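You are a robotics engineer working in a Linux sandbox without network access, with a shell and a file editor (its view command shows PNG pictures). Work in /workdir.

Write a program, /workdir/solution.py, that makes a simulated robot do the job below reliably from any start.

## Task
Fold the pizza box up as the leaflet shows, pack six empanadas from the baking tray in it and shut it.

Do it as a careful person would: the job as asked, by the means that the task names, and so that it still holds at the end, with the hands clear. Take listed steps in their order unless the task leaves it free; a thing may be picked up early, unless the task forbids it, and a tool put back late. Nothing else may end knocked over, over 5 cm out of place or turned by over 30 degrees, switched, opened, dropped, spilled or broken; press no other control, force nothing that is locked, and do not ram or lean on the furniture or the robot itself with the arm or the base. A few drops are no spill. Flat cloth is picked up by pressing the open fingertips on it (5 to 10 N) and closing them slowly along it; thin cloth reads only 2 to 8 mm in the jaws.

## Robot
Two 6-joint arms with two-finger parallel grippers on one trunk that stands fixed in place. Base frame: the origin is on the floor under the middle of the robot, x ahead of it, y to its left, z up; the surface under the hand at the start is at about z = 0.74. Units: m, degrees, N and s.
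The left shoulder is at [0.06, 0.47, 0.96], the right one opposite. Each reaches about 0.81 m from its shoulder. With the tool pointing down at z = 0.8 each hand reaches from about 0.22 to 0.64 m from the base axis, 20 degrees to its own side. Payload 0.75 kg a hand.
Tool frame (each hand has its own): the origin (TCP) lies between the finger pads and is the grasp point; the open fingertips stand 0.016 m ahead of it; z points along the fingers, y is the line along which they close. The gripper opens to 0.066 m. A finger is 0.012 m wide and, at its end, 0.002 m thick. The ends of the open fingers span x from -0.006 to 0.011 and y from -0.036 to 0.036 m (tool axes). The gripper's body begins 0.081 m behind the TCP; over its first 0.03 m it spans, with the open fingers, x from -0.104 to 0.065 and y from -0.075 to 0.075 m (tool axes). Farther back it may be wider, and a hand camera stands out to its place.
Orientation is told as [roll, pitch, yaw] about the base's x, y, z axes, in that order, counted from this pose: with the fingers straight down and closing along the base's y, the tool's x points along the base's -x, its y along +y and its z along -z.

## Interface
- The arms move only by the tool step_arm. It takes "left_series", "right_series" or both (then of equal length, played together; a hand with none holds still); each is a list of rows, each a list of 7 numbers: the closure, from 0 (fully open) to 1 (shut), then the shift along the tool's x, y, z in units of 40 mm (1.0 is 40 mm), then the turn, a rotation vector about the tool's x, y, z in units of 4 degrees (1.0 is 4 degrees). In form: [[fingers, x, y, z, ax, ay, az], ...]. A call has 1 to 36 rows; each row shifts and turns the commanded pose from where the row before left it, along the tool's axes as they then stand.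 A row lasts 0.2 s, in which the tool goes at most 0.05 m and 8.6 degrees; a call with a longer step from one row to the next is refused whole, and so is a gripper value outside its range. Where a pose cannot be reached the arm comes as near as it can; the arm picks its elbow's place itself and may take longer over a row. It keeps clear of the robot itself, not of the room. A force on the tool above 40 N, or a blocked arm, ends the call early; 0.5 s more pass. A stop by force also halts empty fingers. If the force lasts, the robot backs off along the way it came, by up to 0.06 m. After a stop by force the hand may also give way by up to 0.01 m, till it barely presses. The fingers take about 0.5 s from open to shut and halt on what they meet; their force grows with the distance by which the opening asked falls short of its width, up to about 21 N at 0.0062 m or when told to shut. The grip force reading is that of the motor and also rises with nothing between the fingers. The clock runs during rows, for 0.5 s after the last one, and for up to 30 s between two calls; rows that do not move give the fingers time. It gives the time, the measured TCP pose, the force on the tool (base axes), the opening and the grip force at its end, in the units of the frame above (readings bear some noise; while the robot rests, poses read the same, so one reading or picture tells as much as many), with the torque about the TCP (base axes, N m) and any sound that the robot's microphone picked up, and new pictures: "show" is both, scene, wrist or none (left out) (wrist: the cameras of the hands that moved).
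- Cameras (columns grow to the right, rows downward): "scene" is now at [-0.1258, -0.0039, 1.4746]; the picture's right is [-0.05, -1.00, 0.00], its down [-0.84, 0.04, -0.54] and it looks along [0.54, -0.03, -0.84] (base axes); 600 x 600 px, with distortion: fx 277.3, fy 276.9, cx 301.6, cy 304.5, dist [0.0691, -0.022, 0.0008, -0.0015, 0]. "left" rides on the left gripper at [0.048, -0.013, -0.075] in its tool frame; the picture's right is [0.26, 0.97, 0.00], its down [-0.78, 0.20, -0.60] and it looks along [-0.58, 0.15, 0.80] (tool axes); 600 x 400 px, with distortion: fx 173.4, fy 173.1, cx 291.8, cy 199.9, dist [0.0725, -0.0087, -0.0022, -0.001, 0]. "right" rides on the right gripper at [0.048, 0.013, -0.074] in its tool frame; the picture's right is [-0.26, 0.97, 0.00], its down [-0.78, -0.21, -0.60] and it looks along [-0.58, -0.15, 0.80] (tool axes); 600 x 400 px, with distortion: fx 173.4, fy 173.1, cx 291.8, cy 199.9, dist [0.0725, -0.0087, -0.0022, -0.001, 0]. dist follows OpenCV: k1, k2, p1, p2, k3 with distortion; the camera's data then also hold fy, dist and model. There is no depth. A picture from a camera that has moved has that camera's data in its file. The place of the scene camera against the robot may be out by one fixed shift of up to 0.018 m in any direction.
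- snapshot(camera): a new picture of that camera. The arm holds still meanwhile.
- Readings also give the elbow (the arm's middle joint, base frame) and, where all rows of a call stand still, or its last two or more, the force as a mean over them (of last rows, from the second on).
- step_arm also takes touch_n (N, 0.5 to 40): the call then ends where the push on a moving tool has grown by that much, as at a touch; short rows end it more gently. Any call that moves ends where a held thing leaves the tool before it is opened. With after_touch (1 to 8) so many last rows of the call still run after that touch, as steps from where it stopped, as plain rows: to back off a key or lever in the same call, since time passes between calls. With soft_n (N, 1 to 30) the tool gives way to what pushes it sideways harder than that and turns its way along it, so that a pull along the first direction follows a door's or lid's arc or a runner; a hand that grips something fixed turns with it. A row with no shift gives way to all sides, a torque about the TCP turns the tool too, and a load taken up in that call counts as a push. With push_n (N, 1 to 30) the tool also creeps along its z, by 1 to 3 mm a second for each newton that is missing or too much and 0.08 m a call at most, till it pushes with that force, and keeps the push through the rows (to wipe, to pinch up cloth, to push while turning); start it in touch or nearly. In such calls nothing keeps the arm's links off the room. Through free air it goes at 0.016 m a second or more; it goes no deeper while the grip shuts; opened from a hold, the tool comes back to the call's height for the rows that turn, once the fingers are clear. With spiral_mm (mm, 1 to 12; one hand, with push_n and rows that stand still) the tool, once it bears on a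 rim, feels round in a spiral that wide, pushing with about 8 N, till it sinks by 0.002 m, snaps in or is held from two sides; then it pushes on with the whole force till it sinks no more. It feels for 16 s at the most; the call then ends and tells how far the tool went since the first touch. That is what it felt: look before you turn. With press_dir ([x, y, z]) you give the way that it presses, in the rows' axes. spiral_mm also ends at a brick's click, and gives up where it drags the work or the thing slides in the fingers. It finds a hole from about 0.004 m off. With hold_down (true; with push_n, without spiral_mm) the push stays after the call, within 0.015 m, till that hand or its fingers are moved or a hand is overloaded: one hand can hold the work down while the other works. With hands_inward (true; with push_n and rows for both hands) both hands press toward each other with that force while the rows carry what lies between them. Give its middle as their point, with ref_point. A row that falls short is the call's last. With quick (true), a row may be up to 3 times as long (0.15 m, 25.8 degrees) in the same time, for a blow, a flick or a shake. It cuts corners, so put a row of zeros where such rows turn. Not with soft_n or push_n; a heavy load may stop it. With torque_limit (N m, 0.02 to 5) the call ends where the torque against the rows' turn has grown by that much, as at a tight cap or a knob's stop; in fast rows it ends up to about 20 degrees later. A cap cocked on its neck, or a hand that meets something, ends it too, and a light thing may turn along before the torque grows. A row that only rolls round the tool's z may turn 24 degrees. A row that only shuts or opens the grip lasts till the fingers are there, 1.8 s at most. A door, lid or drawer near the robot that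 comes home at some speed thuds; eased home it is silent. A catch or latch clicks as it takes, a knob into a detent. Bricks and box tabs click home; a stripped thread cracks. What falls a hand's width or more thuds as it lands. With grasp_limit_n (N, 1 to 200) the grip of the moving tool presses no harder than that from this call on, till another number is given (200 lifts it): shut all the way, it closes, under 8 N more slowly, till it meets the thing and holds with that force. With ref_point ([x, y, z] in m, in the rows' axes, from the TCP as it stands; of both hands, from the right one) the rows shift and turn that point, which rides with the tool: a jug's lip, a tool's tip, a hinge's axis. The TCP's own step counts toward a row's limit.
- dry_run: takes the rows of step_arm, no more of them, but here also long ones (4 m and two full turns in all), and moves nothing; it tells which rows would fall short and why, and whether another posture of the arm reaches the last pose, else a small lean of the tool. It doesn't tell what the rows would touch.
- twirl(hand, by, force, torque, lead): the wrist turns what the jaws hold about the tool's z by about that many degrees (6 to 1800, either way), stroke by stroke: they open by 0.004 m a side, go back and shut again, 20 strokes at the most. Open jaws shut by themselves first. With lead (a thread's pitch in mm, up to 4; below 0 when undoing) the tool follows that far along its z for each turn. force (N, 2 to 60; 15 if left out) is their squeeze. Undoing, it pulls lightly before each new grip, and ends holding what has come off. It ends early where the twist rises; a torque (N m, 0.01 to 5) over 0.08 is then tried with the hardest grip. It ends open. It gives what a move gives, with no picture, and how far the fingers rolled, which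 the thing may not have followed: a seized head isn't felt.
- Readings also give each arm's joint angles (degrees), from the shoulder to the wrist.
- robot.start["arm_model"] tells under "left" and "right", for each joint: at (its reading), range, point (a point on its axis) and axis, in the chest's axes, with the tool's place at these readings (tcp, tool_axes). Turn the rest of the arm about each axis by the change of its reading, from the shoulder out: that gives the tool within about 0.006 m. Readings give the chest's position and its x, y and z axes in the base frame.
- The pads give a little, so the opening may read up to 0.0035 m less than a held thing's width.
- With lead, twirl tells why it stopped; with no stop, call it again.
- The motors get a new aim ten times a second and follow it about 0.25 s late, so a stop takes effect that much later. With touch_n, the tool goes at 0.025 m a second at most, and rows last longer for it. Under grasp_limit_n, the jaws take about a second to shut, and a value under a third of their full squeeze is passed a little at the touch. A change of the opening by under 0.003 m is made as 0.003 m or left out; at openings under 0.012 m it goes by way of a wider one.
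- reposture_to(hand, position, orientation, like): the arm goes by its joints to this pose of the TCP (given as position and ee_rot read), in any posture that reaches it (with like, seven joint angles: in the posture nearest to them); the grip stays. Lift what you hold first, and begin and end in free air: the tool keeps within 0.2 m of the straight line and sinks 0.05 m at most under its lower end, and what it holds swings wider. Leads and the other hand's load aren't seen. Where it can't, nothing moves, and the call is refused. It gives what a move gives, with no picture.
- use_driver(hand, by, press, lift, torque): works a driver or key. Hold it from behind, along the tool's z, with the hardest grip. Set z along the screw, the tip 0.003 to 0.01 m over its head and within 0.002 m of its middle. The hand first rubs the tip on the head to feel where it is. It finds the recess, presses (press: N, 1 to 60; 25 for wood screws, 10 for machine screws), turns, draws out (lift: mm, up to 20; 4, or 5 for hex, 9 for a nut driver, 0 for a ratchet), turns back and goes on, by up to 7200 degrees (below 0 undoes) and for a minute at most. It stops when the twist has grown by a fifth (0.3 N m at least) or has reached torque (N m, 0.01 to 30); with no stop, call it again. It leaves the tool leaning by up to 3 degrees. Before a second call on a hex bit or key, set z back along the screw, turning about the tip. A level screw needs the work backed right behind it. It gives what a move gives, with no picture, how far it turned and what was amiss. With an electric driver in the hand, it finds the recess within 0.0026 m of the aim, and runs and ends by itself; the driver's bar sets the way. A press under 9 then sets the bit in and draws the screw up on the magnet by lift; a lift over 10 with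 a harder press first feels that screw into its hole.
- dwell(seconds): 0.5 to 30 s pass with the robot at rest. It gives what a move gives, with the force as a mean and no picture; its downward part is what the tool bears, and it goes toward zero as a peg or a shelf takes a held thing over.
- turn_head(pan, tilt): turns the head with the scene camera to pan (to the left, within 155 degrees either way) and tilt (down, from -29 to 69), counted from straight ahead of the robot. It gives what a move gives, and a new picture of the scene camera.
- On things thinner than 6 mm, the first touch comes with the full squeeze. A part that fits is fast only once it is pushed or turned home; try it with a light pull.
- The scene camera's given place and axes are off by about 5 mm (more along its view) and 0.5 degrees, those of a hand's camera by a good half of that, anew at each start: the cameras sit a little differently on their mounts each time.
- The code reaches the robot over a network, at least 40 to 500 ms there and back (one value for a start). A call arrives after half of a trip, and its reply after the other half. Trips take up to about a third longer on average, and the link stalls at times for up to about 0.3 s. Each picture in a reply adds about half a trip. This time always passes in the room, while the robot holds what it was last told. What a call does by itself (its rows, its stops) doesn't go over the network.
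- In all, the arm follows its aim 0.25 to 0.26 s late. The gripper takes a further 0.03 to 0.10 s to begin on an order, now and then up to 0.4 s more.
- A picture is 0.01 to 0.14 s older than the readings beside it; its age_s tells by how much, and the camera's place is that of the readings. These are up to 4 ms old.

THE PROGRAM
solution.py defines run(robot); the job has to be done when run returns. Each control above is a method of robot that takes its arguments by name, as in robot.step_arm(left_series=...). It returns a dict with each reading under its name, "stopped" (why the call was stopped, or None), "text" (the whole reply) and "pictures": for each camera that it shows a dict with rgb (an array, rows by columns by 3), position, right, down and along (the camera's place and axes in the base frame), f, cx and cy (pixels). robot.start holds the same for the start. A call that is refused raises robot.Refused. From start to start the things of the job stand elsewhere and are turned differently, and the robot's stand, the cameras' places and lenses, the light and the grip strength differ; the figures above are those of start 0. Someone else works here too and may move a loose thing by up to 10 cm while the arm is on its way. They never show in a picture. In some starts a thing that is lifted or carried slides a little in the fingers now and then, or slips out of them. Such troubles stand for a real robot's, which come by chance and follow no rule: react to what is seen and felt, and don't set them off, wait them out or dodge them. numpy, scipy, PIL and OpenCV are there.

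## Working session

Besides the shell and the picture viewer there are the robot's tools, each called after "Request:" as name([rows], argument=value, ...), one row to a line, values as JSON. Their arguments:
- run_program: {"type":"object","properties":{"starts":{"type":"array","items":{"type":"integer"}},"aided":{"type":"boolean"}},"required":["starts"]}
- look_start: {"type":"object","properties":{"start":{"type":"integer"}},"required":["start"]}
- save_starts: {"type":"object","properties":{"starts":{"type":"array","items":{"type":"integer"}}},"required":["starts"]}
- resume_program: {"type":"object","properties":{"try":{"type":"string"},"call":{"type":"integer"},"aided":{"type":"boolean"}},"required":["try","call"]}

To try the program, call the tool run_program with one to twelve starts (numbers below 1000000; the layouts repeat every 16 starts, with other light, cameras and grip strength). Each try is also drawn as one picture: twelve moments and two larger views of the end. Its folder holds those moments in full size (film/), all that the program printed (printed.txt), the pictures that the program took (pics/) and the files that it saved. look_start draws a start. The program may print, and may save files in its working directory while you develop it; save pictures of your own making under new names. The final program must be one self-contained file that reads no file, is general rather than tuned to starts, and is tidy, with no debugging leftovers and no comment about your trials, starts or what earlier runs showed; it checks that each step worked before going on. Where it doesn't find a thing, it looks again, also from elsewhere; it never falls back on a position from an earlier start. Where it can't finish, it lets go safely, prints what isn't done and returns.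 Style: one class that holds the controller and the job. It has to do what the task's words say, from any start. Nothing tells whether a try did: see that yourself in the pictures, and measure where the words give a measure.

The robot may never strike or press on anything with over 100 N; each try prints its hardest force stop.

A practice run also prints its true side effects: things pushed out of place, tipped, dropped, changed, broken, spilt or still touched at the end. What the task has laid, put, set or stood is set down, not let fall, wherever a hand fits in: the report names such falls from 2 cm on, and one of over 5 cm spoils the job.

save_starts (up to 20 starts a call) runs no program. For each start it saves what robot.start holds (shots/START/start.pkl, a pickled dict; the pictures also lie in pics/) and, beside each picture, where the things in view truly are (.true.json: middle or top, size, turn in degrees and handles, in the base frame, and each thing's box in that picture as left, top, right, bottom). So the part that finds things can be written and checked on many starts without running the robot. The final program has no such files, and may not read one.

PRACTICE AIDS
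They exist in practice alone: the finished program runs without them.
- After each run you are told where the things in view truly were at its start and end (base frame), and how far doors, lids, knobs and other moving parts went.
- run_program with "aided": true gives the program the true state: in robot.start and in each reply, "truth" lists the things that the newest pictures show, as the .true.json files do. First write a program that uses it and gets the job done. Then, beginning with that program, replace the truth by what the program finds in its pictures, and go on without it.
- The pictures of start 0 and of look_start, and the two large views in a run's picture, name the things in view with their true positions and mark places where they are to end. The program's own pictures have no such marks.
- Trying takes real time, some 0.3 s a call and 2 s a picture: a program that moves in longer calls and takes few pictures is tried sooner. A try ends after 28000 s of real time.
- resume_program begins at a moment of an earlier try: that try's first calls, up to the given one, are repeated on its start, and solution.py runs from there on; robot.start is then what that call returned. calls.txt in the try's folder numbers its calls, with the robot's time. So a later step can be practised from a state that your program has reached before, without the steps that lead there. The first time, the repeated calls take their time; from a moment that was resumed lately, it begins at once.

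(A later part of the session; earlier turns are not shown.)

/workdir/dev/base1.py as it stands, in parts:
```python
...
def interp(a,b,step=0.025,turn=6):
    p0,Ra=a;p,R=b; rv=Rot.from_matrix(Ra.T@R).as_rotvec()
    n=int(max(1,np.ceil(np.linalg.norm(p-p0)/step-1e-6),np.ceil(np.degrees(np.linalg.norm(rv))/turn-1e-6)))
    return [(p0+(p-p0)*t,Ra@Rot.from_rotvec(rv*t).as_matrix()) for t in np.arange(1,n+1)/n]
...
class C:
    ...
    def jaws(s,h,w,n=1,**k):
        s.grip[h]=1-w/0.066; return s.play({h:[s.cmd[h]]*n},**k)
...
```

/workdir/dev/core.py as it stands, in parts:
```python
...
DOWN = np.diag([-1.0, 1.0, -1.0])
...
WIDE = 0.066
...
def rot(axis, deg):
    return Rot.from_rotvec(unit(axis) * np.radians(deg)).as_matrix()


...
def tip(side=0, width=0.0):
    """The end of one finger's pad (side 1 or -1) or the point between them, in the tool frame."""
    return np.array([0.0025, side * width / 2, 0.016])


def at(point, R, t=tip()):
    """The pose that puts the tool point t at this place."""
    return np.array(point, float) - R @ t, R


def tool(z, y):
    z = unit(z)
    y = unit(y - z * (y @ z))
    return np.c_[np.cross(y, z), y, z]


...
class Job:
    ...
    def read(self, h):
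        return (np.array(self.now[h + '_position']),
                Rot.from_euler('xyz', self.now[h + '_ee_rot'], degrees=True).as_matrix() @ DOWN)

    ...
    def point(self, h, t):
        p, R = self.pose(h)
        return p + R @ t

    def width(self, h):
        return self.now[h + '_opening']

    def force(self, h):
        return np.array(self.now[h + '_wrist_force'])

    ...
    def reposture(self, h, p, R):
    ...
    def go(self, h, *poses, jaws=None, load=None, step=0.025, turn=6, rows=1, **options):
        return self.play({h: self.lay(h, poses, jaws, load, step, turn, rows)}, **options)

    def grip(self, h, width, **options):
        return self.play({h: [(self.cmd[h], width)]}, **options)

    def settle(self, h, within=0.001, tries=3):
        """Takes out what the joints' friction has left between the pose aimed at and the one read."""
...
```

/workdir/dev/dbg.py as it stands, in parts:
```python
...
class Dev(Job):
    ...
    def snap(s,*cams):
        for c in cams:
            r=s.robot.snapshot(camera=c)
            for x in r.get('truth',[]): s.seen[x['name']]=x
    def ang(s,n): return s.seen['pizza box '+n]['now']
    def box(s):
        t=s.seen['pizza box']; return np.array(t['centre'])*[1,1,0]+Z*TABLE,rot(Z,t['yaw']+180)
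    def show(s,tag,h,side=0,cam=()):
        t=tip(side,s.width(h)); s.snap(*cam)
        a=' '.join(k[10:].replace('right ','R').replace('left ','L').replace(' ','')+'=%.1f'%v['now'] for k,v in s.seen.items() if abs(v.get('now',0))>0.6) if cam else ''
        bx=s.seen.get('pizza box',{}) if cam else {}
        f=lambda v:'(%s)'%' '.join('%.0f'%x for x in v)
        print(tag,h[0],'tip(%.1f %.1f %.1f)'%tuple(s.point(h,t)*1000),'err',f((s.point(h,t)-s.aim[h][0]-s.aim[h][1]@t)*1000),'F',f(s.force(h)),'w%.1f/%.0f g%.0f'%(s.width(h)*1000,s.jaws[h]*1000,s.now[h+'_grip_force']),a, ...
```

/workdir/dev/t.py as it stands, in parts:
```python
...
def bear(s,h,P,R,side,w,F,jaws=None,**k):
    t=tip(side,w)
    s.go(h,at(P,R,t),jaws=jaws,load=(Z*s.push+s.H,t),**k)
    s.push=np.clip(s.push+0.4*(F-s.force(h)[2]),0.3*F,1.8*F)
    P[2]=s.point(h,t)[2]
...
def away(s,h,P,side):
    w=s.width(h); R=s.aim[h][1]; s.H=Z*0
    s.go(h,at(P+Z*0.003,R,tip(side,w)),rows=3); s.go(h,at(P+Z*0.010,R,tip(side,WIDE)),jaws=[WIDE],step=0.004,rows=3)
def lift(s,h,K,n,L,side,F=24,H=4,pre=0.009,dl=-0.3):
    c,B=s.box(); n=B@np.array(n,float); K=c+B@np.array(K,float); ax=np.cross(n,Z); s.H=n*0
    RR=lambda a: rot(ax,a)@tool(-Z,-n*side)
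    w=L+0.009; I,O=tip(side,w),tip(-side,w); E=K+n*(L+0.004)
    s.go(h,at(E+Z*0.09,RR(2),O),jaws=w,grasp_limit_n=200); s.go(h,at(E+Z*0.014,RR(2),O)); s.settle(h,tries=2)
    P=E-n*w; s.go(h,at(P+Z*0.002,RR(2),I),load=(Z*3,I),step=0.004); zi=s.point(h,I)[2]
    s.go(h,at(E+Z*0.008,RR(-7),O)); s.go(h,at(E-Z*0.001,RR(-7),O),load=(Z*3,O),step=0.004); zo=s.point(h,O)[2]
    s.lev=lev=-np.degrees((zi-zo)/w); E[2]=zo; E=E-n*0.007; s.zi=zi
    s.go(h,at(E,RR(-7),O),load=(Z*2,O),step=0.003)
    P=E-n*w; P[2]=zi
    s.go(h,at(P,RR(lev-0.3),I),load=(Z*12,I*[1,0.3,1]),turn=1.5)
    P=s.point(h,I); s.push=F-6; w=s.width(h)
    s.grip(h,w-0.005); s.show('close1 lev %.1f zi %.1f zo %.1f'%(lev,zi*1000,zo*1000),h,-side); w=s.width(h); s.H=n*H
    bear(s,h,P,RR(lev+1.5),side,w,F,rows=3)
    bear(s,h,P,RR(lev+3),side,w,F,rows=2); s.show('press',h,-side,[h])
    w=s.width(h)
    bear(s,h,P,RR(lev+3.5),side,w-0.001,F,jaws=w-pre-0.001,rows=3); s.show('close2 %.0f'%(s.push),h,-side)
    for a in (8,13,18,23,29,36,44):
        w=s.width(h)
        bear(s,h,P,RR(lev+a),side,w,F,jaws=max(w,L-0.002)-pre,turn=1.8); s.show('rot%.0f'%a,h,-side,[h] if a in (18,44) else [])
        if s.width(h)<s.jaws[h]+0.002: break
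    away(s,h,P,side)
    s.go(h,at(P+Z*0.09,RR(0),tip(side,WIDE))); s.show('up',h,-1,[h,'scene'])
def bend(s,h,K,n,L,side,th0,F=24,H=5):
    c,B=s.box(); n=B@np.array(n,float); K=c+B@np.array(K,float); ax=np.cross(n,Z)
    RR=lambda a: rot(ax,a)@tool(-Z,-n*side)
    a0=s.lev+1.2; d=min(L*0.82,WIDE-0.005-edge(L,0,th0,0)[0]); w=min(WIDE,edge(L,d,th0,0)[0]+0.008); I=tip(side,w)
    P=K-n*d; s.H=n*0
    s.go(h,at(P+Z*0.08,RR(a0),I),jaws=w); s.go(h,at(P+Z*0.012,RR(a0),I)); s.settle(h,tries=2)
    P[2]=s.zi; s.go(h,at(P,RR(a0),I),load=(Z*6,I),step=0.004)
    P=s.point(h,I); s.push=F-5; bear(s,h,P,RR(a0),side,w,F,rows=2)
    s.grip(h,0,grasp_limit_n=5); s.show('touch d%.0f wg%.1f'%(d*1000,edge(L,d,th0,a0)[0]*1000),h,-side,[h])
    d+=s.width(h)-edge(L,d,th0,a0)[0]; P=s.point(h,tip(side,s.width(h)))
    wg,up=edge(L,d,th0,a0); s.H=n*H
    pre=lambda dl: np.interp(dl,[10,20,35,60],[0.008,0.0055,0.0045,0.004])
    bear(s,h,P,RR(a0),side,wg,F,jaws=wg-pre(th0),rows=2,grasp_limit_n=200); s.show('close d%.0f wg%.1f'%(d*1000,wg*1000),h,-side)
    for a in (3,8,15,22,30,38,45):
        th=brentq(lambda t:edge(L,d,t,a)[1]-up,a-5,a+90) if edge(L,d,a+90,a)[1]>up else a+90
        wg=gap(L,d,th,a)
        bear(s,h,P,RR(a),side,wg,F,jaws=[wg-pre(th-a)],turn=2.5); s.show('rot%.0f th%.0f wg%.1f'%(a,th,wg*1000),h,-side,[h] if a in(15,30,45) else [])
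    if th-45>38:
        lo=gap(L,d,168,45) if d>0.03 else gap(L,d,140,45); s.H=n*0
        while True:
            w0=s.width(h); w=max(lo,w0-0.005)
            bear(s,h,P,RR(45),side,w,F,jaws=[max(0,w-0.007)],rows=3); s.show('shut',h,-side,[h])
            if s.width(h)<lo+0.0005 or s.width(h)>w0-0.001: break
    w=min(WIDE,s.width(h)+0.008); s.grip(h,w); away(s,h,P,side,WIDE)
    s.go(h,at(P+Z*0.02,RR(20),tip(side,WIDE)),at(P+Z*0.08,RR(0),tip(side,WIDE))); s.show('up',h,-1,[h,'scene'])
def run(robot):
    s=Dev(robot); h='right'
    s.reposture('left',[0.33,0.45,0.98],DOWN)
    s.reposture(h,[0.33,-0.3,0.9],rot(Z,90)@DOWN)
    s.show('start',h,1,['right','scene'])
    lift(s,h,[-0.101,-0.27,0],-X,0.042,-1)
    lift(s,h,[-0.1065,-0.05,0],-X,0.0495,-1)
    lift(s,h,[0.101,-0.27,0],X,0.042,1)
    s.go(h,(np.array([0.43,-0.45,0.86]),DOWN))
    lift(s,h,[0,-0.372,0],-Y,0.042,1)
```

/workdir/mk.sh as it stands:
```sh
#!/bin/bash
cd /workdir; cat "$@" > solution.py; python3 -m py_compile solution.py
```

```bash
cd /workdir && python3 - <<'E'
src=open('dev/t_old1.py').read()
head=src[:src.index('def lift')]
bend=src[src.index('def bend'):src.index('def run')]
lift='''def lift(s,h,K,n,L,side,F=24,H=5,pre=0.007,sink=20):
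    c,B=s.box(); n=B@np.array(n,float); K=c+B@np.array(K,float); ax=np.cross(n,Z); s.H=n*0
    RR=lambda a: rot(ax,a)@tool(-Z,-n*side)
    tq=lambda: 'T%.2f'%(np.array(s.now[h+'_torque'])@ax)
    w=WIDE; I,O=tip(side,w),tip(-side,w); E=K+n*(L+0.004)
    s.go(h,at(E+Z*0.09,RR(2),O),jaws=w,grasp_limit_n=200); s.go(h,at(E+Z*0.014,RR(2),O)); s.settle(h,tries=2)
    P=E-n*w; s.go(h,at(P+Z*0.002,RR(2),I),load=(Z*3,I),step=0.004); zi=s.point(h,I)[2]
    s.go(h,at(E+Z*0.008,RR(-7),O)); s.go(h,at(E-Z*0.001,RR(-7),O),load=(Z*3,O),step=0.004); zo=s.point(h,O)[2]
    s.lev=lev=-np.degrees((zi-zo)/w); E[2]=zo; E=E-n*0.007; s.zi=zi
    s.go(h,at(E,RR(-7),O),load=(Z*2,O),step=0.003)
    E=s.point(h,O)
    s.go(h,at(E-Z*0.001,RR(-7),O),load=(Z*sink,O),rows=3); s.show('sunk lev %.1f zi %.1f zo %.1f '%(lev,zi*1000,zo*1000)+tq(),h,-side)
    E=s.point(h,O)
    s.go(h,at(E,RR(lev-0.5),O),load=(Z*(sink+6),O*[1,0.4,1]),turn=1.5); s.show('level '+tq(),h,-side)
    P=s.point(h,I); s.push=F-4; w=s.width(h)
    s.grip(h,w-0.006); s.show('close1 '+tq(),h,-side,[h]); w=s.width(h); s.H=n*H; P=s.point(h,tip(side,w))
    bear(s,h,P,RR(lev+1.5),side,w,F,rows=3); s.show('1.5 '+tq(),h,-side,[h]); w=s.width(h)
    bear(s,h,P,RR(lev+3),side,w,F,rows=2,jaws=min(w-pre,s.jaws[h]-0.003)); s.show('3 '+tq(),h,-side,[h])
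    for a in (7,11,15,20,27,35,44):
        w=s.width(h)
        bear(s,h,P,RR(lev+a),side,w,F,jaws=max(w,L-0.002)-pre-0.001,turn=1.8); s.show('rot%.0f'%a,h,-side,[h] if a in (11,20,44) else [])
        if s.width(h)<s.jaws[h]+0.002: break
    away(s,h,P,side)
    s.go(h,at(P+Z*0.09,RR(0),tip(side,WIDE))); s.show('up',h,-1,[h,'scene'])
'''
run='''def run(robot):
    s=Dev(robot); h='right'
    s.reposture('left',[0.33,0.45,0.98],DOWN)
    s.reposture(h,[0.33,-0.3,0.9],rot(Z,90)@DOWN)
    s.show('start',h,1,['right','scene'])
    lift(s,h,[-0.101,-0.27,0],-X,0.042,-1)
    lift(s,h,[-0.1065,-0.05,0],-X,0.0495,-1)
    lift(s,h,[0.101,-0.27,0],X,0.042,1)
    s.go(h,(np.array([0.43,-0.45,0.86]),DOWN))
    lift(s,h,[0,-0.372,0],-Y,0.042,1)
'''
open('dev/t.py','w').write(head+lift+bend+run)
E
./mk.sh dev/core.py dev/dbg.py dev/t.py
```

```text
(no output)
```

Request:
run_program(starts=[0], aided=true)

```text
start 0: the program ran to its end; ended at 138 s after 102 calls; force stops 0; side effects: none; picture: runs/034_start0/film.png
truly, at the start (base frame, m): pizza box middle [0.43, -0.1, 0.741], turned -180.0 degrees; empanada middle [0.49, 0.329, 0.757], turned -161.0 degrees; pizza box inside top [0.43, -0.102, 0.743], turned -180.0 degrees; empanada middle [0.427, 0.233, 0.757], turned 10.0 degrees; empanada middle [0.407, 0.307, 0.757], turned 21.0 degrees; empanada middle [0.51, 0.255, 0.757], turned 18.0 degrees; empanada middle [0.593, 0.277, 0.757], turned -168.0 degrees; empanada middle [0.574, 0.351, 0.757], turned 8.0 degrees; pizza box right side middle [0.299, -0.1, 0.741], turned to 0.0 degrees (shut 90.0, open 0.0); baking tray middle [0.5, 0.292, 0.746], turned -75.0 degrees; pizza box right front ear middle [0.299, 0.037, 0.741], turned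 to -0.0 degrees (shut 90.0, open 0.0); pizza box front wall middle [0.43, 0.036, 0.741], turned to -0.0 degrees (shut 90.0, open 0.0); pizza box wall top middle [0.43, 0.064, 0.741], turned to 0.0 degrees (shut 90.0, open 0.0); pizza box inner wall middle [0.43, 0.091, 0.741], turned to 0.0 degrees (shut 90.0, open 0.0); pizza box right back ear middle [0.299, -0.236, 0.741], turned to 0.0 degrees (shut 90.0, open 0.0); pizza box back wall middle [0.43, -0.237, 0.741], turned to -0.0 degrees (shut 90.0, open 0.0)
truly, at the end (base frame, m): pizza box middle [0.43, -0.091, 0.742], turned 179.0 degrees; empanada middle [0.49, 0.329, 0.757], turned -161.0 degrees; pizza box inside top [0.43, -0.092, 0.743], turned 179.0 degrees; empanada middle [0.427, 0.233, 0.757], turned 10.0 degrees; empanada middle [0.407, 0.307, 0.757], turned 21.0 degrees; empanada middle [0.51, 0.255, 0.757], turned 18.0 degrees; empanada middle [0.593, 0.277, 0.757], turned -168.0 degrees; empanada middle [0.574, 0.351, 0.757], turned 8.0 degrees; pizza box lid flap middle [0.42, -0.484, 0.742], turned to 0.7 degrees (shut 90.0, open 0.0); pizza box lid middle [0.423, -0.358, 0.741], turned to 0.0 degrees (shut 90.0, open 0.0); pizza box left lid wing middle [0.544, -0.364, 0.745], turned to 11.2 degrees (shut 90.0, open 0.0); pizza box right lid wing middle [0.302, -0.358, 0.742], turned to 0.6 degrees (shut 90.0, open 0.0); pizza box back wall middle [0.426, -0.227, 0.742], turned to -0.0 degrees (shut 90.0, open 0.0); pizza box left back ear middle [0.557, -0.229, 0.742], turned to 0.2 degrees (shut 90.0, open 0.0); pizza box right back ear middle [0.296, -0.223, 0.742], turned to 0.1 degrees (shut 90.0, open 0.0); baking tray middle [0.5, 0.292, 0.746], turned -75.0 degrees
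truly, parts that move: pizza box right side turns from 90 (shut) to 0 (open) degrees: 0 at the start, 0 to 13.3 on the way, 0.1 at the end; pizza box right front ear turns from 90 (shut) to 0 (open) degrees: -0 at the start, -0 to -0 on the way, 0 at the end; pizza box front wall turns from 90 (shut) to 0 (open) degrees: -0 at the start, -0 to 0.1 on the way, 0.1 at the end; pizza box wall top turns from 90 (shut) to 0 (open) degrees: 0 at the start, 0 to 0 on the way, -0 at the end; pizza box inner wall turns from 90 (shut) to 0 (open) degrees: 0 at the start, 0 to 0 on the way, 0 at the end; pizza box right back ear turns from 90 (shut) to 0 (open) degrees: 0 at the start, 0 to 0.1 on the way, 0.1 at the end; pizza box back wall turns from 90 (shut) to 0 (open) degrees: -0 at the start, -0.1 to 0.1 on the way, -0 at the end; pizza box right lid wing turns from 90 (shut) to 0 (open) degrees: 0 at the start, 0 to 10.7 on the way, 0.6 at the end
tip(273.0 -151.0 741.3) err (0 0 0) F (-7 -7 33) w65.9/66 g0 
close1 T0.16 r tip(273.3 -150.9 741.0) err (-1 0 -0) F (-8 -9 34) w63.1/60 g6  (429 -100) 180.0 
1.5 T-0.95 r tip(275.0 -150.8 742.7) err (1 0 0) F (-12 -6 26) w61.4/60 g2 Rside=1.9 (429 -100) 180.0 
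3 T-0.95 r tip(275.6 -150.7 744.5) err (0 0 0) F (-12 -5 25) w61.0/54 g20 Rside=3.9 (429 -100) 180.0 
rot7 r tip(276.0 -150.6 748.8) err (0 0 0) F (-10 -4 20) w60.8/53 g20 
rot11 r tip(278.0 -150.5 752.9) err (0 0 0) F (-7 -2 24) w57.6/53 g11 Rside=13.3 (430 -100) 180.0 
rot15 r tip(285.8 -150.3 755.0) err (1 1 -0) F (-9 -4 22) w47.7/50 g0 
up r tip(338.8 -151.8 832.0) err (2 -1 -1) F (6 8 -3) w66.0/66 g0  (432 -100) 180.0 
sunk lev -2.4 zi 742.1 zo 739.4 T0.83 r tip(573.5 -370.1 739.1) err (1 -0 1) F (-11 -2 22) w64.7/66 g0 
level T0.68 r tip(573.0 -370.5 738.9) err (-1 -0 -0) F (8 1 20) w65.7/66 g0 
close1 T-0.32 r tip(572.5 -370.5 739.1) err (-0 -0 0) F (11 1 20) w63.4/60 g9  (431 -100) 179.0 
1.5 T-0.59 r tip(572.2 -370.5 740.9) err (-0 0 -0) F (12 1 15) w63.3/60 g8 Llidwing=2.4 (431 -100) 179.0 
3 T-0.69 r tip(569.9 -370.7 742.9) err (-1 0 0) F (14 1 18) w60.1/56 g9 Llidwing=5.1 (430 -100) 179.0 
rot7 r tip(568.0 -371.2 747.0) err (-1 -0 0) F (16 0 20) w59.4/52 g20 
rot11 r tip(567.2 -371.5 751.3) err (-0 -1 0) F (14 2 22) w59.0/51 g19 Llidwing=16.9 (430 -99) 179.0 
rot15 r tip(565.3 -371.4 754.9) err (-1 -1 -0) F (16 2 21) w58.2/51 g17 
rot20 r tip(563.5 -371.4 759.7) err (-1 -1 0) F (14 1 23) w57.5/50 g15 Llidwing=30.2 (430 -99) 179.0 
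rot27 r tip(552.4 -371.7 761.7) err (-4 -1 -2) F (10 0 23) w47.1/50 g0 
up r tip(574.9 -369.7 830.9) err (-0 1 0) F (-12 -1 0) w65.8/66 g0 Llidwing=11.2 (430 -99) 179.0 
sunk lev -2.9 zi 742.1 zo 738.7 T1.00 r tip(423.0 -516.4 738.7) err (0 -0 1) F (-8 2 28) w65.1/66 g0 
level T0.94 r tip(423.0 -516.7 738.5) err (0 -0 -0) F (-1 -1 32) w65.4/66 g0 
close1 T0.95 r tip(423.0 -516.5 738.7) err (-0 -3 -0) F (-4 -2 31) w59.5/59 g0 Llidwing=11.2 (430 -99) 179.0 
1.5 T-0.71 r tip(423.2 -515.5 740.3) err (-0 1 -0) F (-1 -6 23) w58.4/59 g0 Llidwing=11.2 (430 -99) 179.0 
3 T-0.60 r tip(423.5 -512.5 741.8) err (0 2 0) F (-0 -5 19) w55.8/51 g9 lidflap=2.5 Llidwing=11.2 (429 -98) 179.0 
rot7 r tip(423.5 -509.9 745.7) err (-0 0 0) F (3 -6 13) w51.0/48 g6 
rot11 r tip(423.5 -502.3 747.8) err (-0 0 -0) F (-4 -5 20) w41.0/43 g0 lidflap=0.7 Llidwing=11.2 (430 -93) 179.0 
up r tip(423.2 -523.7 832.1) err (-0 -1 1) F (-1 2 -6) w65.7/66 g0 lidflap=0.7 Llidwing=11.2 (430 -91) 179.0
```

```bash
cd /workdir && sed -n '/^def lift/,/^def bend/p' runs/027_start0/solution.py | head -40; grep -v '>>' runs/027_start0/printed.txt | cut -c1-140 | head -60
```

```text
def lift(s,h,K,n,L,side,F=25):
    c,B=s.box(); n=B@np.array(n,float); K=c+B@np.array(K,float); ax=np.cross(n,Z)
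    RR=lambda a: rot(ax,a)@tool(-Z,-n*side)
    w=WIDE; I,O=tip(side,w),tip(-side,w); E=K+n*(L+0.004)
    s.go(h,at(E+Z*0.08,RR(2),O),at(E+Z*0.014,RR(2),O),jaws=w,grasp_limit_n=200); s.settle(h,tries=2)
    P=E-n*w; s.go(h,at(P+Z*0.001,RR(2),I),load=(Z*4,I),step=0.004); s.show('inner',h,side); zi=s.point(h,I)[2]
    s.go(h,at(E+Z*0.008,RR(-7),O)); s.go(h,at(E-Z*0.002,RR(-7),O),load=(Z*3,O),step=0.004); s.show('outer',h,-side); zo=s.point(h,O)[2]
    lev=-np.degrees((zi-zo)/w); E[2]=zo; E=E-n*0.006
    s.go(h,at(E,RR(-7),O),load=(Z*2,O),step=0.003); s.show('slid',h,-side)
    P=E-n*w; P[2]=zi
    s.go(h,at(P,RR(lev),I),load=(Z*6,I*[1,0.3,1]),turn=1.5); s.show('lev %.1f'%lev,h,-side)
    P=s.point(h,I); s.push=F
    for a in (0,0.3):
        bear(s,h,P,RR(lev+a),side,w,F,rows=2); s.show('press %.0f'%s.push,h,-side)
    pre=0.009; w=s.width(h)
    bear(s,h,P,RR(lev+0.5),side,w-0.001,F,jaws=w-pre-0.002,rows=3); s.show('close %.0f'%s.push,h,-side)
    w0=s.width(h); d=w0-L; last=w0
    for a in (1.5,3,5,8,11,15,20,26,32,39,46):
        al=np.radians(a); wg=d*np.cos(al)+np.sqrt(L*L-(d*np.sin(al))**2); 
        w=s.width(h)+wg-last; last=wg
        bear(s,h,P,RR(lev+a),side,w,F,jaws=w-pre,turn=2); s.show('rot%.0f p%.0f wg%.1f'%(a,s.push,wg*1000),h,-side,[h] if a in(5,11,20,32,46) else [])
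        if s.width(h)<w-0.003 : break
    w=s.width(h); R=s.aim[h][1]
    s.go(h,at(P+Z*0.004,R,tip(side,w)),rows=2); s.go(h,at(P+Z*0.006,R,tip(side,WIDE)),jaws=WIDE)
    p,R=s.aim[h]; s.go(h,(p-R[:,2]*0.07,R)); s.show('up',h,-1,[h,'scene'])
def run(robot):
    s=Dev(robot); h='right'
    s.reposture('left',[0.33,0.45,0.98],DOWN)
    s.reposture(h,[0.33,-0.3,0.9],rot(Z,90)@DOWN)
    s.show('start',h,1,['right','scene'])
    lift(s,h,[-0.101,-0.25,0],-X,0.042,-1)
    lift(s,h,[-0.1065,-0.05,0],-X,0.0495,-1)
start r tip(294.3 -302.2 878.1) err (0 -0 -0) F (7 6 -0) w66.0/66 g0  (430 -100) -180.0 
inner r tip(348.2 -349.1 742.8) err (-1 1 2) F (-1 0 12) w65.5/66 g0 
outer r tip(282.6 -348.4 740.3) err (-0 2 2) F (0 -1 18) w66.0/66 g0 
slid r tip(287.2 -348.2 741.0) err (-2 2 1) F (-6 -2 3) w66.0/66 g0 
lev -2.1 r tip(287.3 -348.9 740.5) err (-2 1 0) F (-7 -3 8) w65.8/66 g0 
press 21 r tip(287.8 -349.3 740.2) err (0 -0 -0) F (2 -1 32) w65.7/66 g0 
press 20 r tip(287.4 -349.1 740.5) err (0 0 -0) F (-6 -4 27) w65.9/66 g0 
close 19 r tip(288.1 -349.0 740.9) err (-0 0 0) F (-8 -4 27) w65.0/55 g21 
rot2 p21 wg65.0 r tip(288.1 -348.7 742.2) err (-1 0 0) F (-8 -3 22) w62.5/56 g13 
rot3 p19 wg65.0 r tip(288.4 -348.7 743.7) err (-2 0 0) F (-10 -4 28) w62.3/53 g21 
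rot5 p20 wg64.9 r tip(288.6 -348.6 746.3) err (-2 1 1) F (-8 -4 22) w62.1/53 g20 Rlidwing=8.4 (430 -100) 180.0 
rot8 p19 wg64.7 r tip(289.3 -348.7 749.1) err (-2 1 -0) F (-10 -4 27) w61.7/53 g20 
rot11 p20 wg64.3 r tip(290.0 -348.5 752.6) err (-3 1 1) F (-9 -2 25) w61.4/52 g18 Rlidwing=17.4 (430 -100) 180.0 
rot15 p19 wg63.8 r tip(291.4 -348.2 756.7) err (-3 1 0) F (-9 -3 26) w60.6/52 g18 
rot20 p25 wg62.9 r tip(300.4 -347.9 758.6) err (-1 1 -1) F (-4 -1 15) w49.8/51 g0 Rlidwing=7.0 (428 -100) 180.0 
up r tip(373.8 -347.7 815.2) err (-1 2 1) F (-1 -0 -4) w65.8/66 g0 Rlidwing=7.0 (428 -100) 180.0 
inner r tip(335.6 -150.1 743.7) err (2 -0 3) F (-3 -4 8) w65.3/66 g0 
outer r tip(267.4 -153.1 741.3) err (-1 -3 3) F (-0 -2 12) w65.8/66 g0 
slid r tip(274.2 -151.8 741.7) err (0 -2 0) F (-5 -7 3) w65.8/66 g0 
lev -2.1 r tip(273.9 -151.7 741.3) err (-0 -2 0) F (-6 -6 7) w65.7/66 g0 
press 24 r tip(274.3 -151.9 741.3) err (0 -0 -0) F (2 5 26) w65.7/66 g0 
press 24 r tip(273.9 -152.0 741.7) err (0 -0 0) F (-4 -4 26) w66.0/66 g0 
close 23 r tip(275.0 -152.0 741.5) err (-0 -0 -0) F (-5 -4 27) w64.4/55 g20 
rot2 p20 wg64.4 r tip(275.1 -151.8 743.1) err (-0 -0 0) F (-8 -7 28) w64.2/55 g19 
rot3 p19 wg64.4 r tip(275.4 -151.8 744.8) err (-0 -0 0) F (-6 -5 27) w64.1/55 g19 
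rot5 p20 wg64.3 r tip(275.5 -151.5 746.8) err (-0 0 0) F (-6 -5 24) w64.0/55 g18 Rlidwing=7.0 Rside=6.4 (428 -100) 180.0 
rot8 p21 wg64.2 r tip(275.8 -151.3 750.1) err (-0 0 -0) F (-5 -6 23) w63.7/55 g18 
rot11 p21 wg64.0 r tip(276.6 -151.2 753.5) err (-0 0 -0) F (-7 -5 25) w63.3/55 g17 Rlidwing=7.0 Rside=14.3 (429 -100) 180.0 
rot15 p21 wg63.7 r tip(277.9 -151.3 758.0) err (-0 0 0) F (-7 -6 26) w62.8/54 g16 
rot20 p23 wg63.2 r tip(285.7 -150.6 760.6) err (1 1 -1) F (-4 -2 21) w52.5/53 g0 Rlidwing=7.0 Rside=5.0 (427 -99) -180.0 
up r tip(361.0 -153.7 814.8) err (-0 -2 -0) F (-1 -0 -6) w65.7/66 g0 Rlidwing=7.0 Rside=5.0 (428 -100) -180.0 
```

```bash
cd /workdir && python3 - <<'E'
src=open('dev/t_old1.py').read()
head=src[:src.index('def lift')]
lift='''def lift(s,h,K,n,L,side,name,F=26,H=3,pre=0.0095):
    c,B=s.box(); n=B@np.array(n,float); K=c+B@np.array(K,float); ax=np.cross(n,Z); s.H=n*0
    RR=lambda a: rot(ax,a)@tool(-Z,-n*side)
    w=WIDE; I,O=tip(side,w),tip(-side,w); E=K+n*(L+0.004); log=[]
    s.go(h,at(E+Z*0.05,RR(2),O),at(E+Z*0.014,RR(2),O),jaws=w,grasp_limit_n=200); s.settle(h,tries=2)
    if name not in s.lv:
        P=E-n*w; s.go(h,at(P+Z*0.002,RR(2),I),load=(Z*3,I),step=0.004); zi=s.point(h,I)[2]
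        s.go(h,at(E+Z*0.008,RR(-7),O))
    else: zi=s.lv[name]
    s.lv[name]=zi
    s.go(h,at(E-Z*0.001,RR(-7),O),load=(Z*3,O),step=0.004); zo=s.point(h,O)[2]
    lev=-np.degrees((zi-zo)/w); E[2]=zo; E=E-n*0.007
    s.go(h,at(E,RR(-7),O),load=(Z*2,O),step=0.003)
    P=E-n*w; P[2]=zi
    s.go(h,at(P,RR(lev-0.3),I),load=(Z*10,I*[1,0.3,1]),turn=1.5)
    P=s.point(h,I); s.push=F-5
    bear(s,h,P,RR(lev),side,w,F,rows=2); w=s.width(h); s.H=n*H
    bear(s,h,P,RR(lev+0.2),side,w-0.001,F,jaws=w-pre-0.001,rows=3); log.append('%.1f/%.0f'%(s.width(h)*1000,s.now[h+'_grip_force']))
    d=s.width(h)-L; last=s.width(h)
    for a in (2,5,9,13,18,24,31,38,45):
        al=np.radians(a); wg=d*np.cos(al)+np.sqrt(L*L-(d*np.sin(al))**2)
        w=s.width(h)+wg-last; last=wg
        bear(s,h,P,RR(lev+a),side,w,F,jaws=w-np.interp(a,[25,45],[pre,0.007]),turn=2); log.append('%d:%.1f/%.0f/%.0f'%(a,s.width(h)*1000,s.now[h+'_grip_force'],s.force(h)[2]))
        if s.width(h)<w-0.004 : break
    away(s,h,P,side)
    s.go(h,at(P+Z*0.07,RR(0),tip(side,WIDE))); s.snap(h); print(name,'lev%.1f'%lev,' '.join(log),'-> %.1f'%s.ang(name))
    return s.ang(name)
'''
run='''def run(robot):
    s=Dev(robot); h='right'; s.lv={}
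    s.reposture('left',[0.33,0.45,0.98],DOWN)
    s.reposture(h,[0.33,-0.3,0.9],rot(Z,90)@DOWN)
    s.show('start',h,1,['right','scene'])
    for K,n,L,side,name in (([-0.101,-0.27,0],-X,0.042,-1,'right lid wing'),([-0.1065,-0.05,0],-X,0.0495,-1,'right side'),([0.101,-0.27,0],X,0.042,1,'left lid wing'),([0,-0.372,0],-Y,0.042,1,'lid flap')):
        if n[1]: s.go(h,(np.array([0.43,-0.45,0.88]),DOWN))
        for k in range(5):
            s.snap('scene')
            if lift(s,h,K,n,L,side,name)>12: break
        p,R=s.aim[h]; s.go(h,(p+Z*0.03,R))
'''
open('dev/t.py','w').write(head+lift+run)
E
./mk.sh dev/core.py dev/dbg.py dev/t.py
```

```text
(no output)
```

Request:
run_program(starts=[0], aided=true)

```text
start 0: the program ran to its end; ended at 242 s after 167 calls; force stops 0; side effects: none; picture: runs/035_start0/film.png
truly, at the start (base frame, m): pizza box middle [0.43, -0.1, 0.741], turned -180.0 degrees; empanada middle [0.49, 0.329, 0.757], turned -161.0 degrees; pizza box inside top [0.43, -0.102, 0.743], turned -180.0 degrees; empanada middle [0.427, 0.233, 0.757], turned 10.0 degrees; empanada middle [0.407, 0.307, 0.757], turned 21.0 degrees; empanada middle [0.51, 0.255, 0.757], turned 18.0 degrees; empanada middle [0.593, 0.277, 0.757], turned -168.0 degrees; empanada middle [0.574, 0.351, 0.757], turned 8.0 degrees; pizza box right side middle [0.299, -0.1, 0.741], turned to 0.0 degrees (shut 90.0, open 0.0); baking tray middle [0.5, 0.292, 0.746], turned -75.0 degrees; pizza box right front ear middle [0.299, 0.037, 0.741], turned to -0.0 degrees (shut 90.0, open 0.0); pizza box front wall middle [0.43, 0.036, 0.741], turned to -0.0 degrees (shut 90.0, open 0.0); pizza box wall top middle [0.43, 0.064, 0.741], turned to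 0.0 degrees (shut 90.0, open 0.0); pizza box inner wall middle [0.43, 0.091, 0.741], turned to 0.0 degrees (shut 90.0, open 0.0); pizza box right back ear middle [0.299, -0.236, 0.741], turned to 0.0 degrees (shut 90.0, open 0.0); pizza box back wall middle [0.43, -0.237, 0.741], turned to -0.0 degrees (shut 90.0, open 0.0)
truly, at the end (base frame, m): pizza box middle [0.44, -0.053, 0.742], turned 177.0 degrees; empanada middle [0.49, 0.329, 0.757], turned -161.0 degrees; pizza box inside top [0.44, -0.054, 0.743], turned 177.0 degrees; empanada middle [0.427, 0.233, 0.757], turned 10.0 degrees; empanada middle [0.407, 0.307, 0.757], turned 21.0 degrees; empanada middle [0.51, 0.255, 0.757], turned 18.0 degrees; empanada middle [0.593, 0.277, 0.757], turned -168.0 degrees; empanada middle [0.574, 0.351, 0.757], turned 8.0 degrees; pizza box lid flap middle [0.42, -0.445, 0.747], turned to 15.3 degrees (shut 90.0, open 0.0); pizza box lid middle [0.426, -0.32, 0.741], turned to 0.0 degrees (shut 90.0, open 0.0); pizza box right lid wing middle [0.305, -0.317, 0.746], turned to 13.1 degrees (shut 90.0, open 0.0); pizza box left lid wing middle [0.547, -0.329, 0.747], turned to 15.0 degrees (shut 90.0, open 0.0); pizza box back wall middle [0.433, -0.189, 0.742], turned to -0.0 degrees (shut 90.0, open 0.0); pizza box right back ear middle [0.302, -0.182, 0.747], turned to -0.1 degrees (shut 90.0, open 0.0); pizza box left back ear middle [0.564, -0.195, 0.742], turned to 0.3 degrees (shut 90.0, open 0.0); baking tray middle [0.5, 0.292, 0.746], turned -75.0 degrees
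truly, parts that move: pizza box right side turns from 90 (shut) to 0 (open) degrees: 0 at the start, 0 to 33.1 on the way, 12.4 at the end; pizza box right front ear turns from 90 (shut) to 0 (open) degrees: -0 at the start, -0 to 0.1 on the way, 0 at the end; pizza box front wall turns from 90 (shut) to 0 (open) degrees: -0 at the start, -0 to 0.5 on the way, 0.2 at the end; pizza box wall top turns from 90 (shut) to 0 (open) degrees: 0 at the start, 0 to 0 on the way, 0 at the end; pizza box inner wall turns from 90 (shut) to 0 (open) degrees: 0 at the start, 0 to 0 on the way, 0 at the end; pizza box right back ear turns from 90 (shut) to 0 (open) degrees: 0 at the start, -0.1 to 0.1 on the way, -0.1 at the end; pizza box back wall turns from 90 (shut) to 0 (open) degrees: -0 at the start, -0.7 to 0.7 on the way, -0 at the end; pizza box right lid wing turns from 90 (shut) to 0 (open) degrees: 0 at the start, 0 to 34.6 on the way, 13.1 at the end
start r tip(294.5 -302.3 877.9) err (0 0 0) F (7 6 -0) w66.0/66 g0  (430 -100) -180.0 
right lid wing lev-2.3 59.0/9 2:58.8/20/31 5:58.5/20/28 9:58.1/19/25 13:57.6/18/25 18:56.4/16/24 24:45.8/0/18 -> 7.8
right lid wing lev-2.4 61.9/14 2:61.6/21/31 5:61.2/20/27 9:60.7/19/27 13:59.2/16/22 18:54.3/12/27 -> 13.2
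right side lev-1.8 65.0/20 2:65.0/19/27 5:64.7/19/26 9:64.4/18/26 13:64.0/18/24 18:61.6/12/26 24:49.3/0/20 -> 6.0
right side lev-1.8 64.5/19 2:64.4/19/26 5:64.1/19/25 9:63.7/18/25 13:63.2/16/24 18:58.9/12/25 24:53.0/9/26 -> 12.4
left lid wing lev-2.8 59.9/12 2:56.2/13/18 5:55.9/20/21 9:55.6/19/22 13:55.1/18/25 18:54.3/17/26 24:41.3/0/26 -> 9.6
left lid wing lev-2.6 61.4/13 2:57.8/13/20 5:54.0/12/20 9:51.3/15/22 13:48.0/14/24 18:43.6/13/23 24:38.0/10/23 -> 15.0
lid flap lev-2.4 65.1/19 2:65.1/19/24 5:64.7/19/22 9:64.4/18/22 13:63.6/16/29 18:59.3/12/28 24:45.8/0/23 -> 9.6
lid flap lev-2.5 61.0/13 2:60.5/20/21 5:56.7/12/20 9:52.9/12/26 13:48.6/12/34 18:44.9/12/29 24:38.4/8/27 -> 15.3
```

```bash
cd /workdir && cat > dev/fold.py <<'E'
from scipy.optimize import brentq
def bear(s,h,P,R,side,w,F,jaws=None,**k):
    t=tip(side,w)
    ok=s.go(h,at(P,R,t),jaws=jaws,load=(Z*s.push+s.H,t),**k)
    s.push=np.clip(s.push+0.4*(F-s.force(h)[2]),0.4*F,1.25*F)
    P[2]=s.point(h,t)[2]
    return ok
def edge(L,d,th,al):
    th,al=np.radians([th,al]); u=d+L*np.cos(th)+0.0015*np.sin(th); v=-0.0015+L*np.sin(th)-0.0015*np.cos(th)
    return u*np.cos(al)+v*np.sin(al),-u*np.sin(al)+v*np.cos(al)
def gap(L,d,th,al):
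    if th<=al+90: return edge(L,d,th,al)[0]
    th,al=np.radians([th,al]); return ((d*np.sin(th)+0.0015*np.cos(th))+0.0015)/np.sin(th-al)
def away(s,h,P,side):
    w=s.width(h); R=s.aim[h][1]; s.H=Z*0
    s.go(h,at(P+Z*0.003,R,tip(side,w)),rows=3); s.go(h,at(P+Z*0.010,R,tip(side,WIDE)),jaws=[WIDE],step=0.004,rows=3)
def lift(s,h,K,n,L,side,name,F=26,H=3,pre=0.0095):
    c,B=s.box(); n=B@np.array(n,float); K=c+B@np.array(K,float); ax=np.cross(n,Z); s.H=n*0
    RR=lambda a: rot(ax,a)@tool(-Z,-n*side)
    w=WIDE; I,O=tip(side,w),tip(-side,w); E=K+n*(L+0.004); log=[]
    s.go(h,at(E+Z*0.07,RR(2),O),at(E+Z*0.014,RR(2),O),jaws=w,grasp_limit_n=200); s.settle(h,tries=2)
    P=E-n*w; s.go(h,at(P+Z*0.002,RR(2),I),load=(Z*3,I),step=0.004); zi=s.point(h,I)[2]
    s.go(h,at(E+Z*0.008,RR(-7),O))
    s.go(h,at(E-Z*0.001,RR(-7),O),load=(Z*3,O),step=0.004); zo=s.point(h,O)[2]
    lev=-np.degrees((zi-zo)/w); E[2]=zo; E=E-n*0.007
    s.go(h,at(E,RR(-7),O),load=(Z*2,O),step=0.003)
    P=E-n*w; P[2]=zi
    s.go(h,at(P,RR(lev-0.3),I),load=(Z*10,I*[1,0.3,1]),turn=1.5)
    P=s.point(h,I); s.push=F-5
    bear(s,h,P,RR(lev),side,w,F,rows=2); w=s.width(h); s.H=n*H
    bear(s,h,P,RR(lev+0.2),side,w-0.001,F,jaws=w-pre-0.001,rows=3); log.append('%.1f/%.0f'%(s.width(h)*1000,s.now[h+'_grip_force']))
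    d=s.width(h)-L; last=s.width(h)
    for a in (2,5,9,13,18,24,31,38,45):
        al=np.radians(a); wg=d*np.cos(al)+np.sqrt(L*L-(d*np.sin(al))**2)
        w=s.width(h)+wg-last; last=wg
        bear(s,h,P,RR(lev+a),side,w,F,jaws=w-np.interp(a,[25,45],[pre,0.007]),turn=2); log.append('%d:%.1f/%.0f/%.0f'%(a,s.width(h)*1000,s.now[h+'_grip_force'],s.force(h)[2]))
        if s.now[h+'_grip_force']<3 : break
    away(s,h,P,side)
    s.go(h,at(P+Z*0.07,RR(0),tip(side,WIDE))); s.snap(h); print(name,'lev%.1f'%lev,' '.join(log),'-> %.1f'%s.ang(name))
def bend(s,h,K,n,L,side,name,top):
    th=th0=s.ang(name); F=np.interp(th0,[10,40],[24,17]); H=3
    c,B=s.box(); n=B@np.array(n,float); K=c+B@np.array(K,float); ax=np.cross(n,Z); log=[]
    RR=lambda a: rot(ax,a)@tool(-Z,-n*side)
    a0=np.interp(th0,[5,20],[-2,0]); d=min(L*0.88,WIDE-0.004-edge(L,0,th0,0)[0]); w=min(WIDE,edge(L,d,th0,0)[0]+0.007); I=tip(side,w)
    P=K-n*d; s.H=n*0
    s.go(h,at(P+Z*0.07,RR(a0),I),jaws=w); s.go(h,at(P+Z*max(0.012,L*np.sin(np.radians(th0))+0.008),RR(a0),I)); s.settle(h,tries=2)
    s.go(h,at(P+Z*0.008,RR(a0),I),at(P+Z*0.002,RR(a0),I),load=(Z*5,I),step=0.006)
    P=s.point(h,I); s.push=F-5; bear(s,h,P,RR(a0),side,w,F,rows=2)
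    s.grip(h,0,grasp_limit_n=5); log.append('d%.0f'%(d*1000))
    d+=s.width(h)-edge(L,d,th0,a0)[0]; P=s.point(h,tip(side,s.width(h))); log.append('%.0f'%(d*1000))
    wg,up=edge(L,d,th0,a0); s.H=n*H
    pre=lambda dl: np.interp(dl,[10,20,35,60],[0.008,0.0065,0.005,0.005])
    bear(s,h,P,RR(a0),side,wg,F,jaws=wg-pre(th0),rows=2,grasp_limit_n=200)
    def note(a,th,wg):
        s.snap(h) if s.verbose else 0
        log.append('%d:%.0f[%.0f] %.0f/%.0f/%.0f'%(a,th,s.ang(name),(s.width(h)-wg)*1000,s.now[h+'_grip_force'],s.force(h)[2]))
    for a in (3,8,15,22,30,38,45):
        th=min(top,brentq(lambda t:edge(L,d,t,a)[1]-up,a-5,a+90) if edge(L,d,a+90,a)[1]>up else a+90)
        wg=gap(L,d,th,a)
        bear(s,h,P,RR(a),side,wg,F,jaws=[wg-pre(th-a)],turn=2.5); note(a,th,wg)
    if th-45>45:
        s.H=n*1
        while th<top and edge(L,d,th,45)[0]>0.005:
            th=min(top,th+10); wg=gap(L,d,th,45)
            bear(s,h,P,RR(45),side,wg,F,jaws=[max(0,wg-0.006)],rows=3); note(45,th,wg)
            if s.width(h)>wg+0.003: break
    away(s,h,P,side)
    s.go(h,at(P+Z*0.02,RR(20),tip(side,WIDE)),at(P+Z*0.08,RR(0),tip(side,WIDE))); s.snap(h); print(name,' '.join(log),'-> %.1f'%s.ang(name),np.round(s.box()[0][:2]*1000))
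def crease(s,h,K,n,L,side,name,want):
    for k in range(8):
        s.snap(h,'scene')
        if s.ang(name)>want-3: break
        if s.ang(name)<4: lift(s,h,K,n,L,side,name)
        else: bend(s,h,K,n,L,side,name,min(170,14+want/0.58))
    p,R=s.aim[h]; s.go(h,(p+Z*0.02,R))
E
cat > dev/t.py <<'E'
def run(robot):
    s=Dev(robot); h='right'; s.verbose=True
    s.reposture('left',[0.33,0.45,0.98],DOWN)
    s.reposture(h,[0.33,-0.3,0.9],rot(Z,90)@DOWN)
    s.show('start',h,1,['right','scene'])
    crease(s,h,[-0.1065,-0.05,0],-X,0.0495,-1,'right side',90)
    crease(s,h,[-0.101,-0.27,0],-X,0.042,-1,'right lid wing',78)
E
./mk.sh dev/core.py dev/dbg.py dev/fold.py dev/t.py
```

```text
(no output)
```

Request:
run_program(starts=[0], aided=true)

```text
start 0: the program crashed; ended at 271 s after 190 calls; force stops 0; side effects: pizza box is still touched; pizza box right side is still touched; picture: runs/036_start0/film.png
truly, at the start (base frame, m): pizza box middle [0.43, -0.1, 0.741], turned -180.0 degrees; empanada middle [0.49, 0.329, 0.757], turned -161.0 degrees; pizza box inside top [0.43, -0.102, 0.743], turned -180.0 degrees; empanada middle [0.427, 0.233, 0.757], turned 10.0 degrees; empanada middle [0.407, 0.307, 0.757], turned 21.0 degrees; empanada middle [0.51, 0.255, 0.757], turned 18.0 degrees; empanada middle [0.593, 0.277, 0.757], turned -168.0 degrees; empanada middle [0.574, 0.351, 0.757], turned 8.0 degrees; pizza box right side middle [0.299, -0.1, 0.741], turned to 0.0 degrees (shut 90.0, open 0.0); baking tray middle [0.5, 0.292, 0.746], turned -75.0 degrees; pizza box right front ear middle [0.299, 0.037, 0.741], turned to -0.0 degrees (shut 90.0, open 0.0); pizza box front wall middle [0.43, 0.036, 0.741], turned to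 -0.0 degrees (shut 90.0, open 0.0); pizza box wall top middle [0.43, 0.064, 0.741], turned to 0.0 degrees (shut 90.0, open 0.0); pizza box inner wall middle [0.43, 0.091, 0.741], turned to 0.0 degrees (shut 90.0, open 0.0); pizza box right back ear middle [0.299, -0.236, 0.741], turned to 0.0 degrees (shut 90.0, open 0.0); pizza box back wall middle [0.43, -0.237, 0.741], turned to -0.0 degrees (shut 90.0, open 0.0)
truly, at the end (base frame, m): pizza box middle [0.522, -0.104, 0.741], turned 176.0 degrees; empanada middle [0.49, 0.329, 0.757], turned -161.0 degrees; pizza box inside top [0.522, -0.106, 0.743], turned 176.0 degrees; empanada middle [0.427, 0.233, 0.757], turned 10.0 degrees; empanada middle [0.407, 0.307, 0.757], turned 21.0 degrees; empanada middle [0.51, 0.255, 0.757], turned 18.0 degrees; empanada middle [0.593, 0.277, 0.757], turned -168.0 degrees; empanada middle [0.574, 0.351, 0.757], turned 8.0 degrees; pizza box right side middle [0.429, -0.098, 0.763], turned to 120.4 degrees (shut 90.0, open 0.0); pizza box right back ear middle [0.419, -0.233, 0.763], turned to -1.2 degrees (shut 90.0, open 0.0); pizza box back wall middle [0.513, -0.24, 0.741], turned to 0.1 degrees (shut 90.0, open 0.0); pizza box right front ear middle [0.438, 0.039, 0.763], turned to -1.1 degrees (shut 90.0, open 0.0); pizza box front wall middle [0.532, 0.032, 0.742], turned to 0.2 degrees (shut 90.0, open 0.0); pizza box left side middle [0.653, -0.113, 0.742], turned to 0.6 degrees (shut 90.0, open 0.0); pizza box right lid wing middle [0.383, -0.366, 0.742], turned to 0.1 degrees (shut 90.0, open 0.0); pizza box wall top middle [0.534, 0.059, 0.742], turned to -0.0 degrees (shut 90.0, open 0.0)
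truly, parts that move: pizza box right side turns from 90 (shut) to 0 (open) degrees: 0 at the start, 0 to 135.7 on the way, 120.4 at the end; pizza box right front ear turns from 90 (shut) to 0 (open) degrees: -0 at the start, -2.5 to -0 on the way, -1.1 at the end; pizza box front wall turns from 90 (shut) to 0 (open) degrees: -0 at the start, -0 to 0.5 on the way, 0.2 at the end; pizza box wall top turns from 90 (shut) to 0 (open) degrees: 0 at the start, 0 to 0 on the way, -0 at the end; pizza box inner wall turns from 90 (shut) to 0 (open) degrees: 0 at the start, -0.1 to 0 on the way, -0.1 at the end; pizza box right back ear turns from 90 (shut) to 0 (open) degrees: 0 at the start, -2.5 to 0.1 on the way, -1.2 at the end; pizza box back wall turns from 90 (shut) to 0 (open) degrees: -0 at the start, -0.2 to 0.3 on the way, 0.1 at the end; pizza box right lid wing turns from 90 (shut) to 0 (open) degrees: 0 at the start, 0 to 0.1 on the way, 0.1 at the end
0/34 5:61.9/20/28 9:61.6/20/25 13:61.2/19/27 18:58.0/14/25 24:52.6/10/24 31:39.0/0/25 -> 7.0
  >> ['stopped in row 3 (right hand): the held thing left the tool; the commanded pose is now the measured one']
right side d13 9 3:13[14] -0/16/23 8:19[20] -0/14/23 15:27[28] -1/13/21 22:35[36] -3/8/22 30:44[45] -3/6/23 38:54[51] -6/4/22 45:61[58] -6/4/23 -> 28.2 [ 466. -100.]
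right side d18 13 3:32[33] -0/9/18 8:39[41] -1/7/21 15:48[51] -2/6/17 22:57[60] -3/4/16 30:67[72] -4/2/19 38:77[81] -5/4/18 45:86[84] -8/0/21 -> 45.3 [ 477. -100.]
  >> ['stopped in row 3 (right hand): the held thing left the tool; the commanded pose is now the measured one']
right side d26 18 3:50[60] -6/1/17 8:57[64] -4/0/16 15:68[75] -4/0/17 22:79[85] -3/0/15 30:92[99] -5/1/15 38:105[109] -5/0/16 45:116[120] -6/0/15 45:126[129] -7/1/17 45:136[134] -3/0/19 45:146[130] -8/18/0 -> 77.9 [ 500. -102.]
  >> ['stopped in row 4 (right hand): the held thing left the tool; the commanded pose is now the measured one']
  >> ['right hand out of reach, approached as far as the arm can: row 2 (row 2: joint 2 at its end (1 is at the shoul']
right side d44 27 3:93[102] 5/20/23 8:98[111] -0/9/19 15:105[111] -1/7/14 22:112[122] -2/5/16 30:120[128] -2/4/16 38:128[119] -4/2/3 45:135[117] -5/1/5 45:145[120] -5/2/2 45:155[123] -6/1/2 -> 78.2 [ 519. -102.]
Traceback (most recent call last):
  File "solution.py", line 330, in run
    crease(s,h,[-0.1065,-0.05,0],-X,0.0495,-1,'right side',90)
    ~~~~~~^^^^^^^^^^^^^^^^^^^^^^^^^^^^^^^^^^^^^^^^^^^^^^^^^^^^
  File "solution.py", line 323, in crease
    else: bend(s,h,K,n,L,side,name,min(170,14+want/0.58))
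          ~~~~^^^^^^^^^^^^^^^^^^^^^^^^^^^^^^^^^^^^^^^^^^^
  File "solution.py", line 309, in bend
    bear(s,h,P,RR(a),side,wg,F,jaws=[wg-pre(th-a)],turn=2.5); note(a,th,wg)
    ~~~~^^^^^^^^^^^^^^^^^^^^^^^^^^^^^^^^^^^^^^^^^^^^^^^^^^^^
  File "solution.py", line 253, in bear
    ok=s.go(h,at(P,R,t),jaws=jaws,load=(Z*s.push+s.H,t),**k)
  File "solution.py", line 207, in go
    return self.play({h: self.lay(h, poses, jaws, load, step, turn, rows)}, **options)
                         ~~~~~~~~^^^^^^^^^^^^^^^^^^^^^^^^^^^^^^^^^^^^^^^^
  File "solution.py", line 171, in lay
    raise GiveUp('a place is out of reach')
<run_path>.GiveUp: a place is out of reach
```

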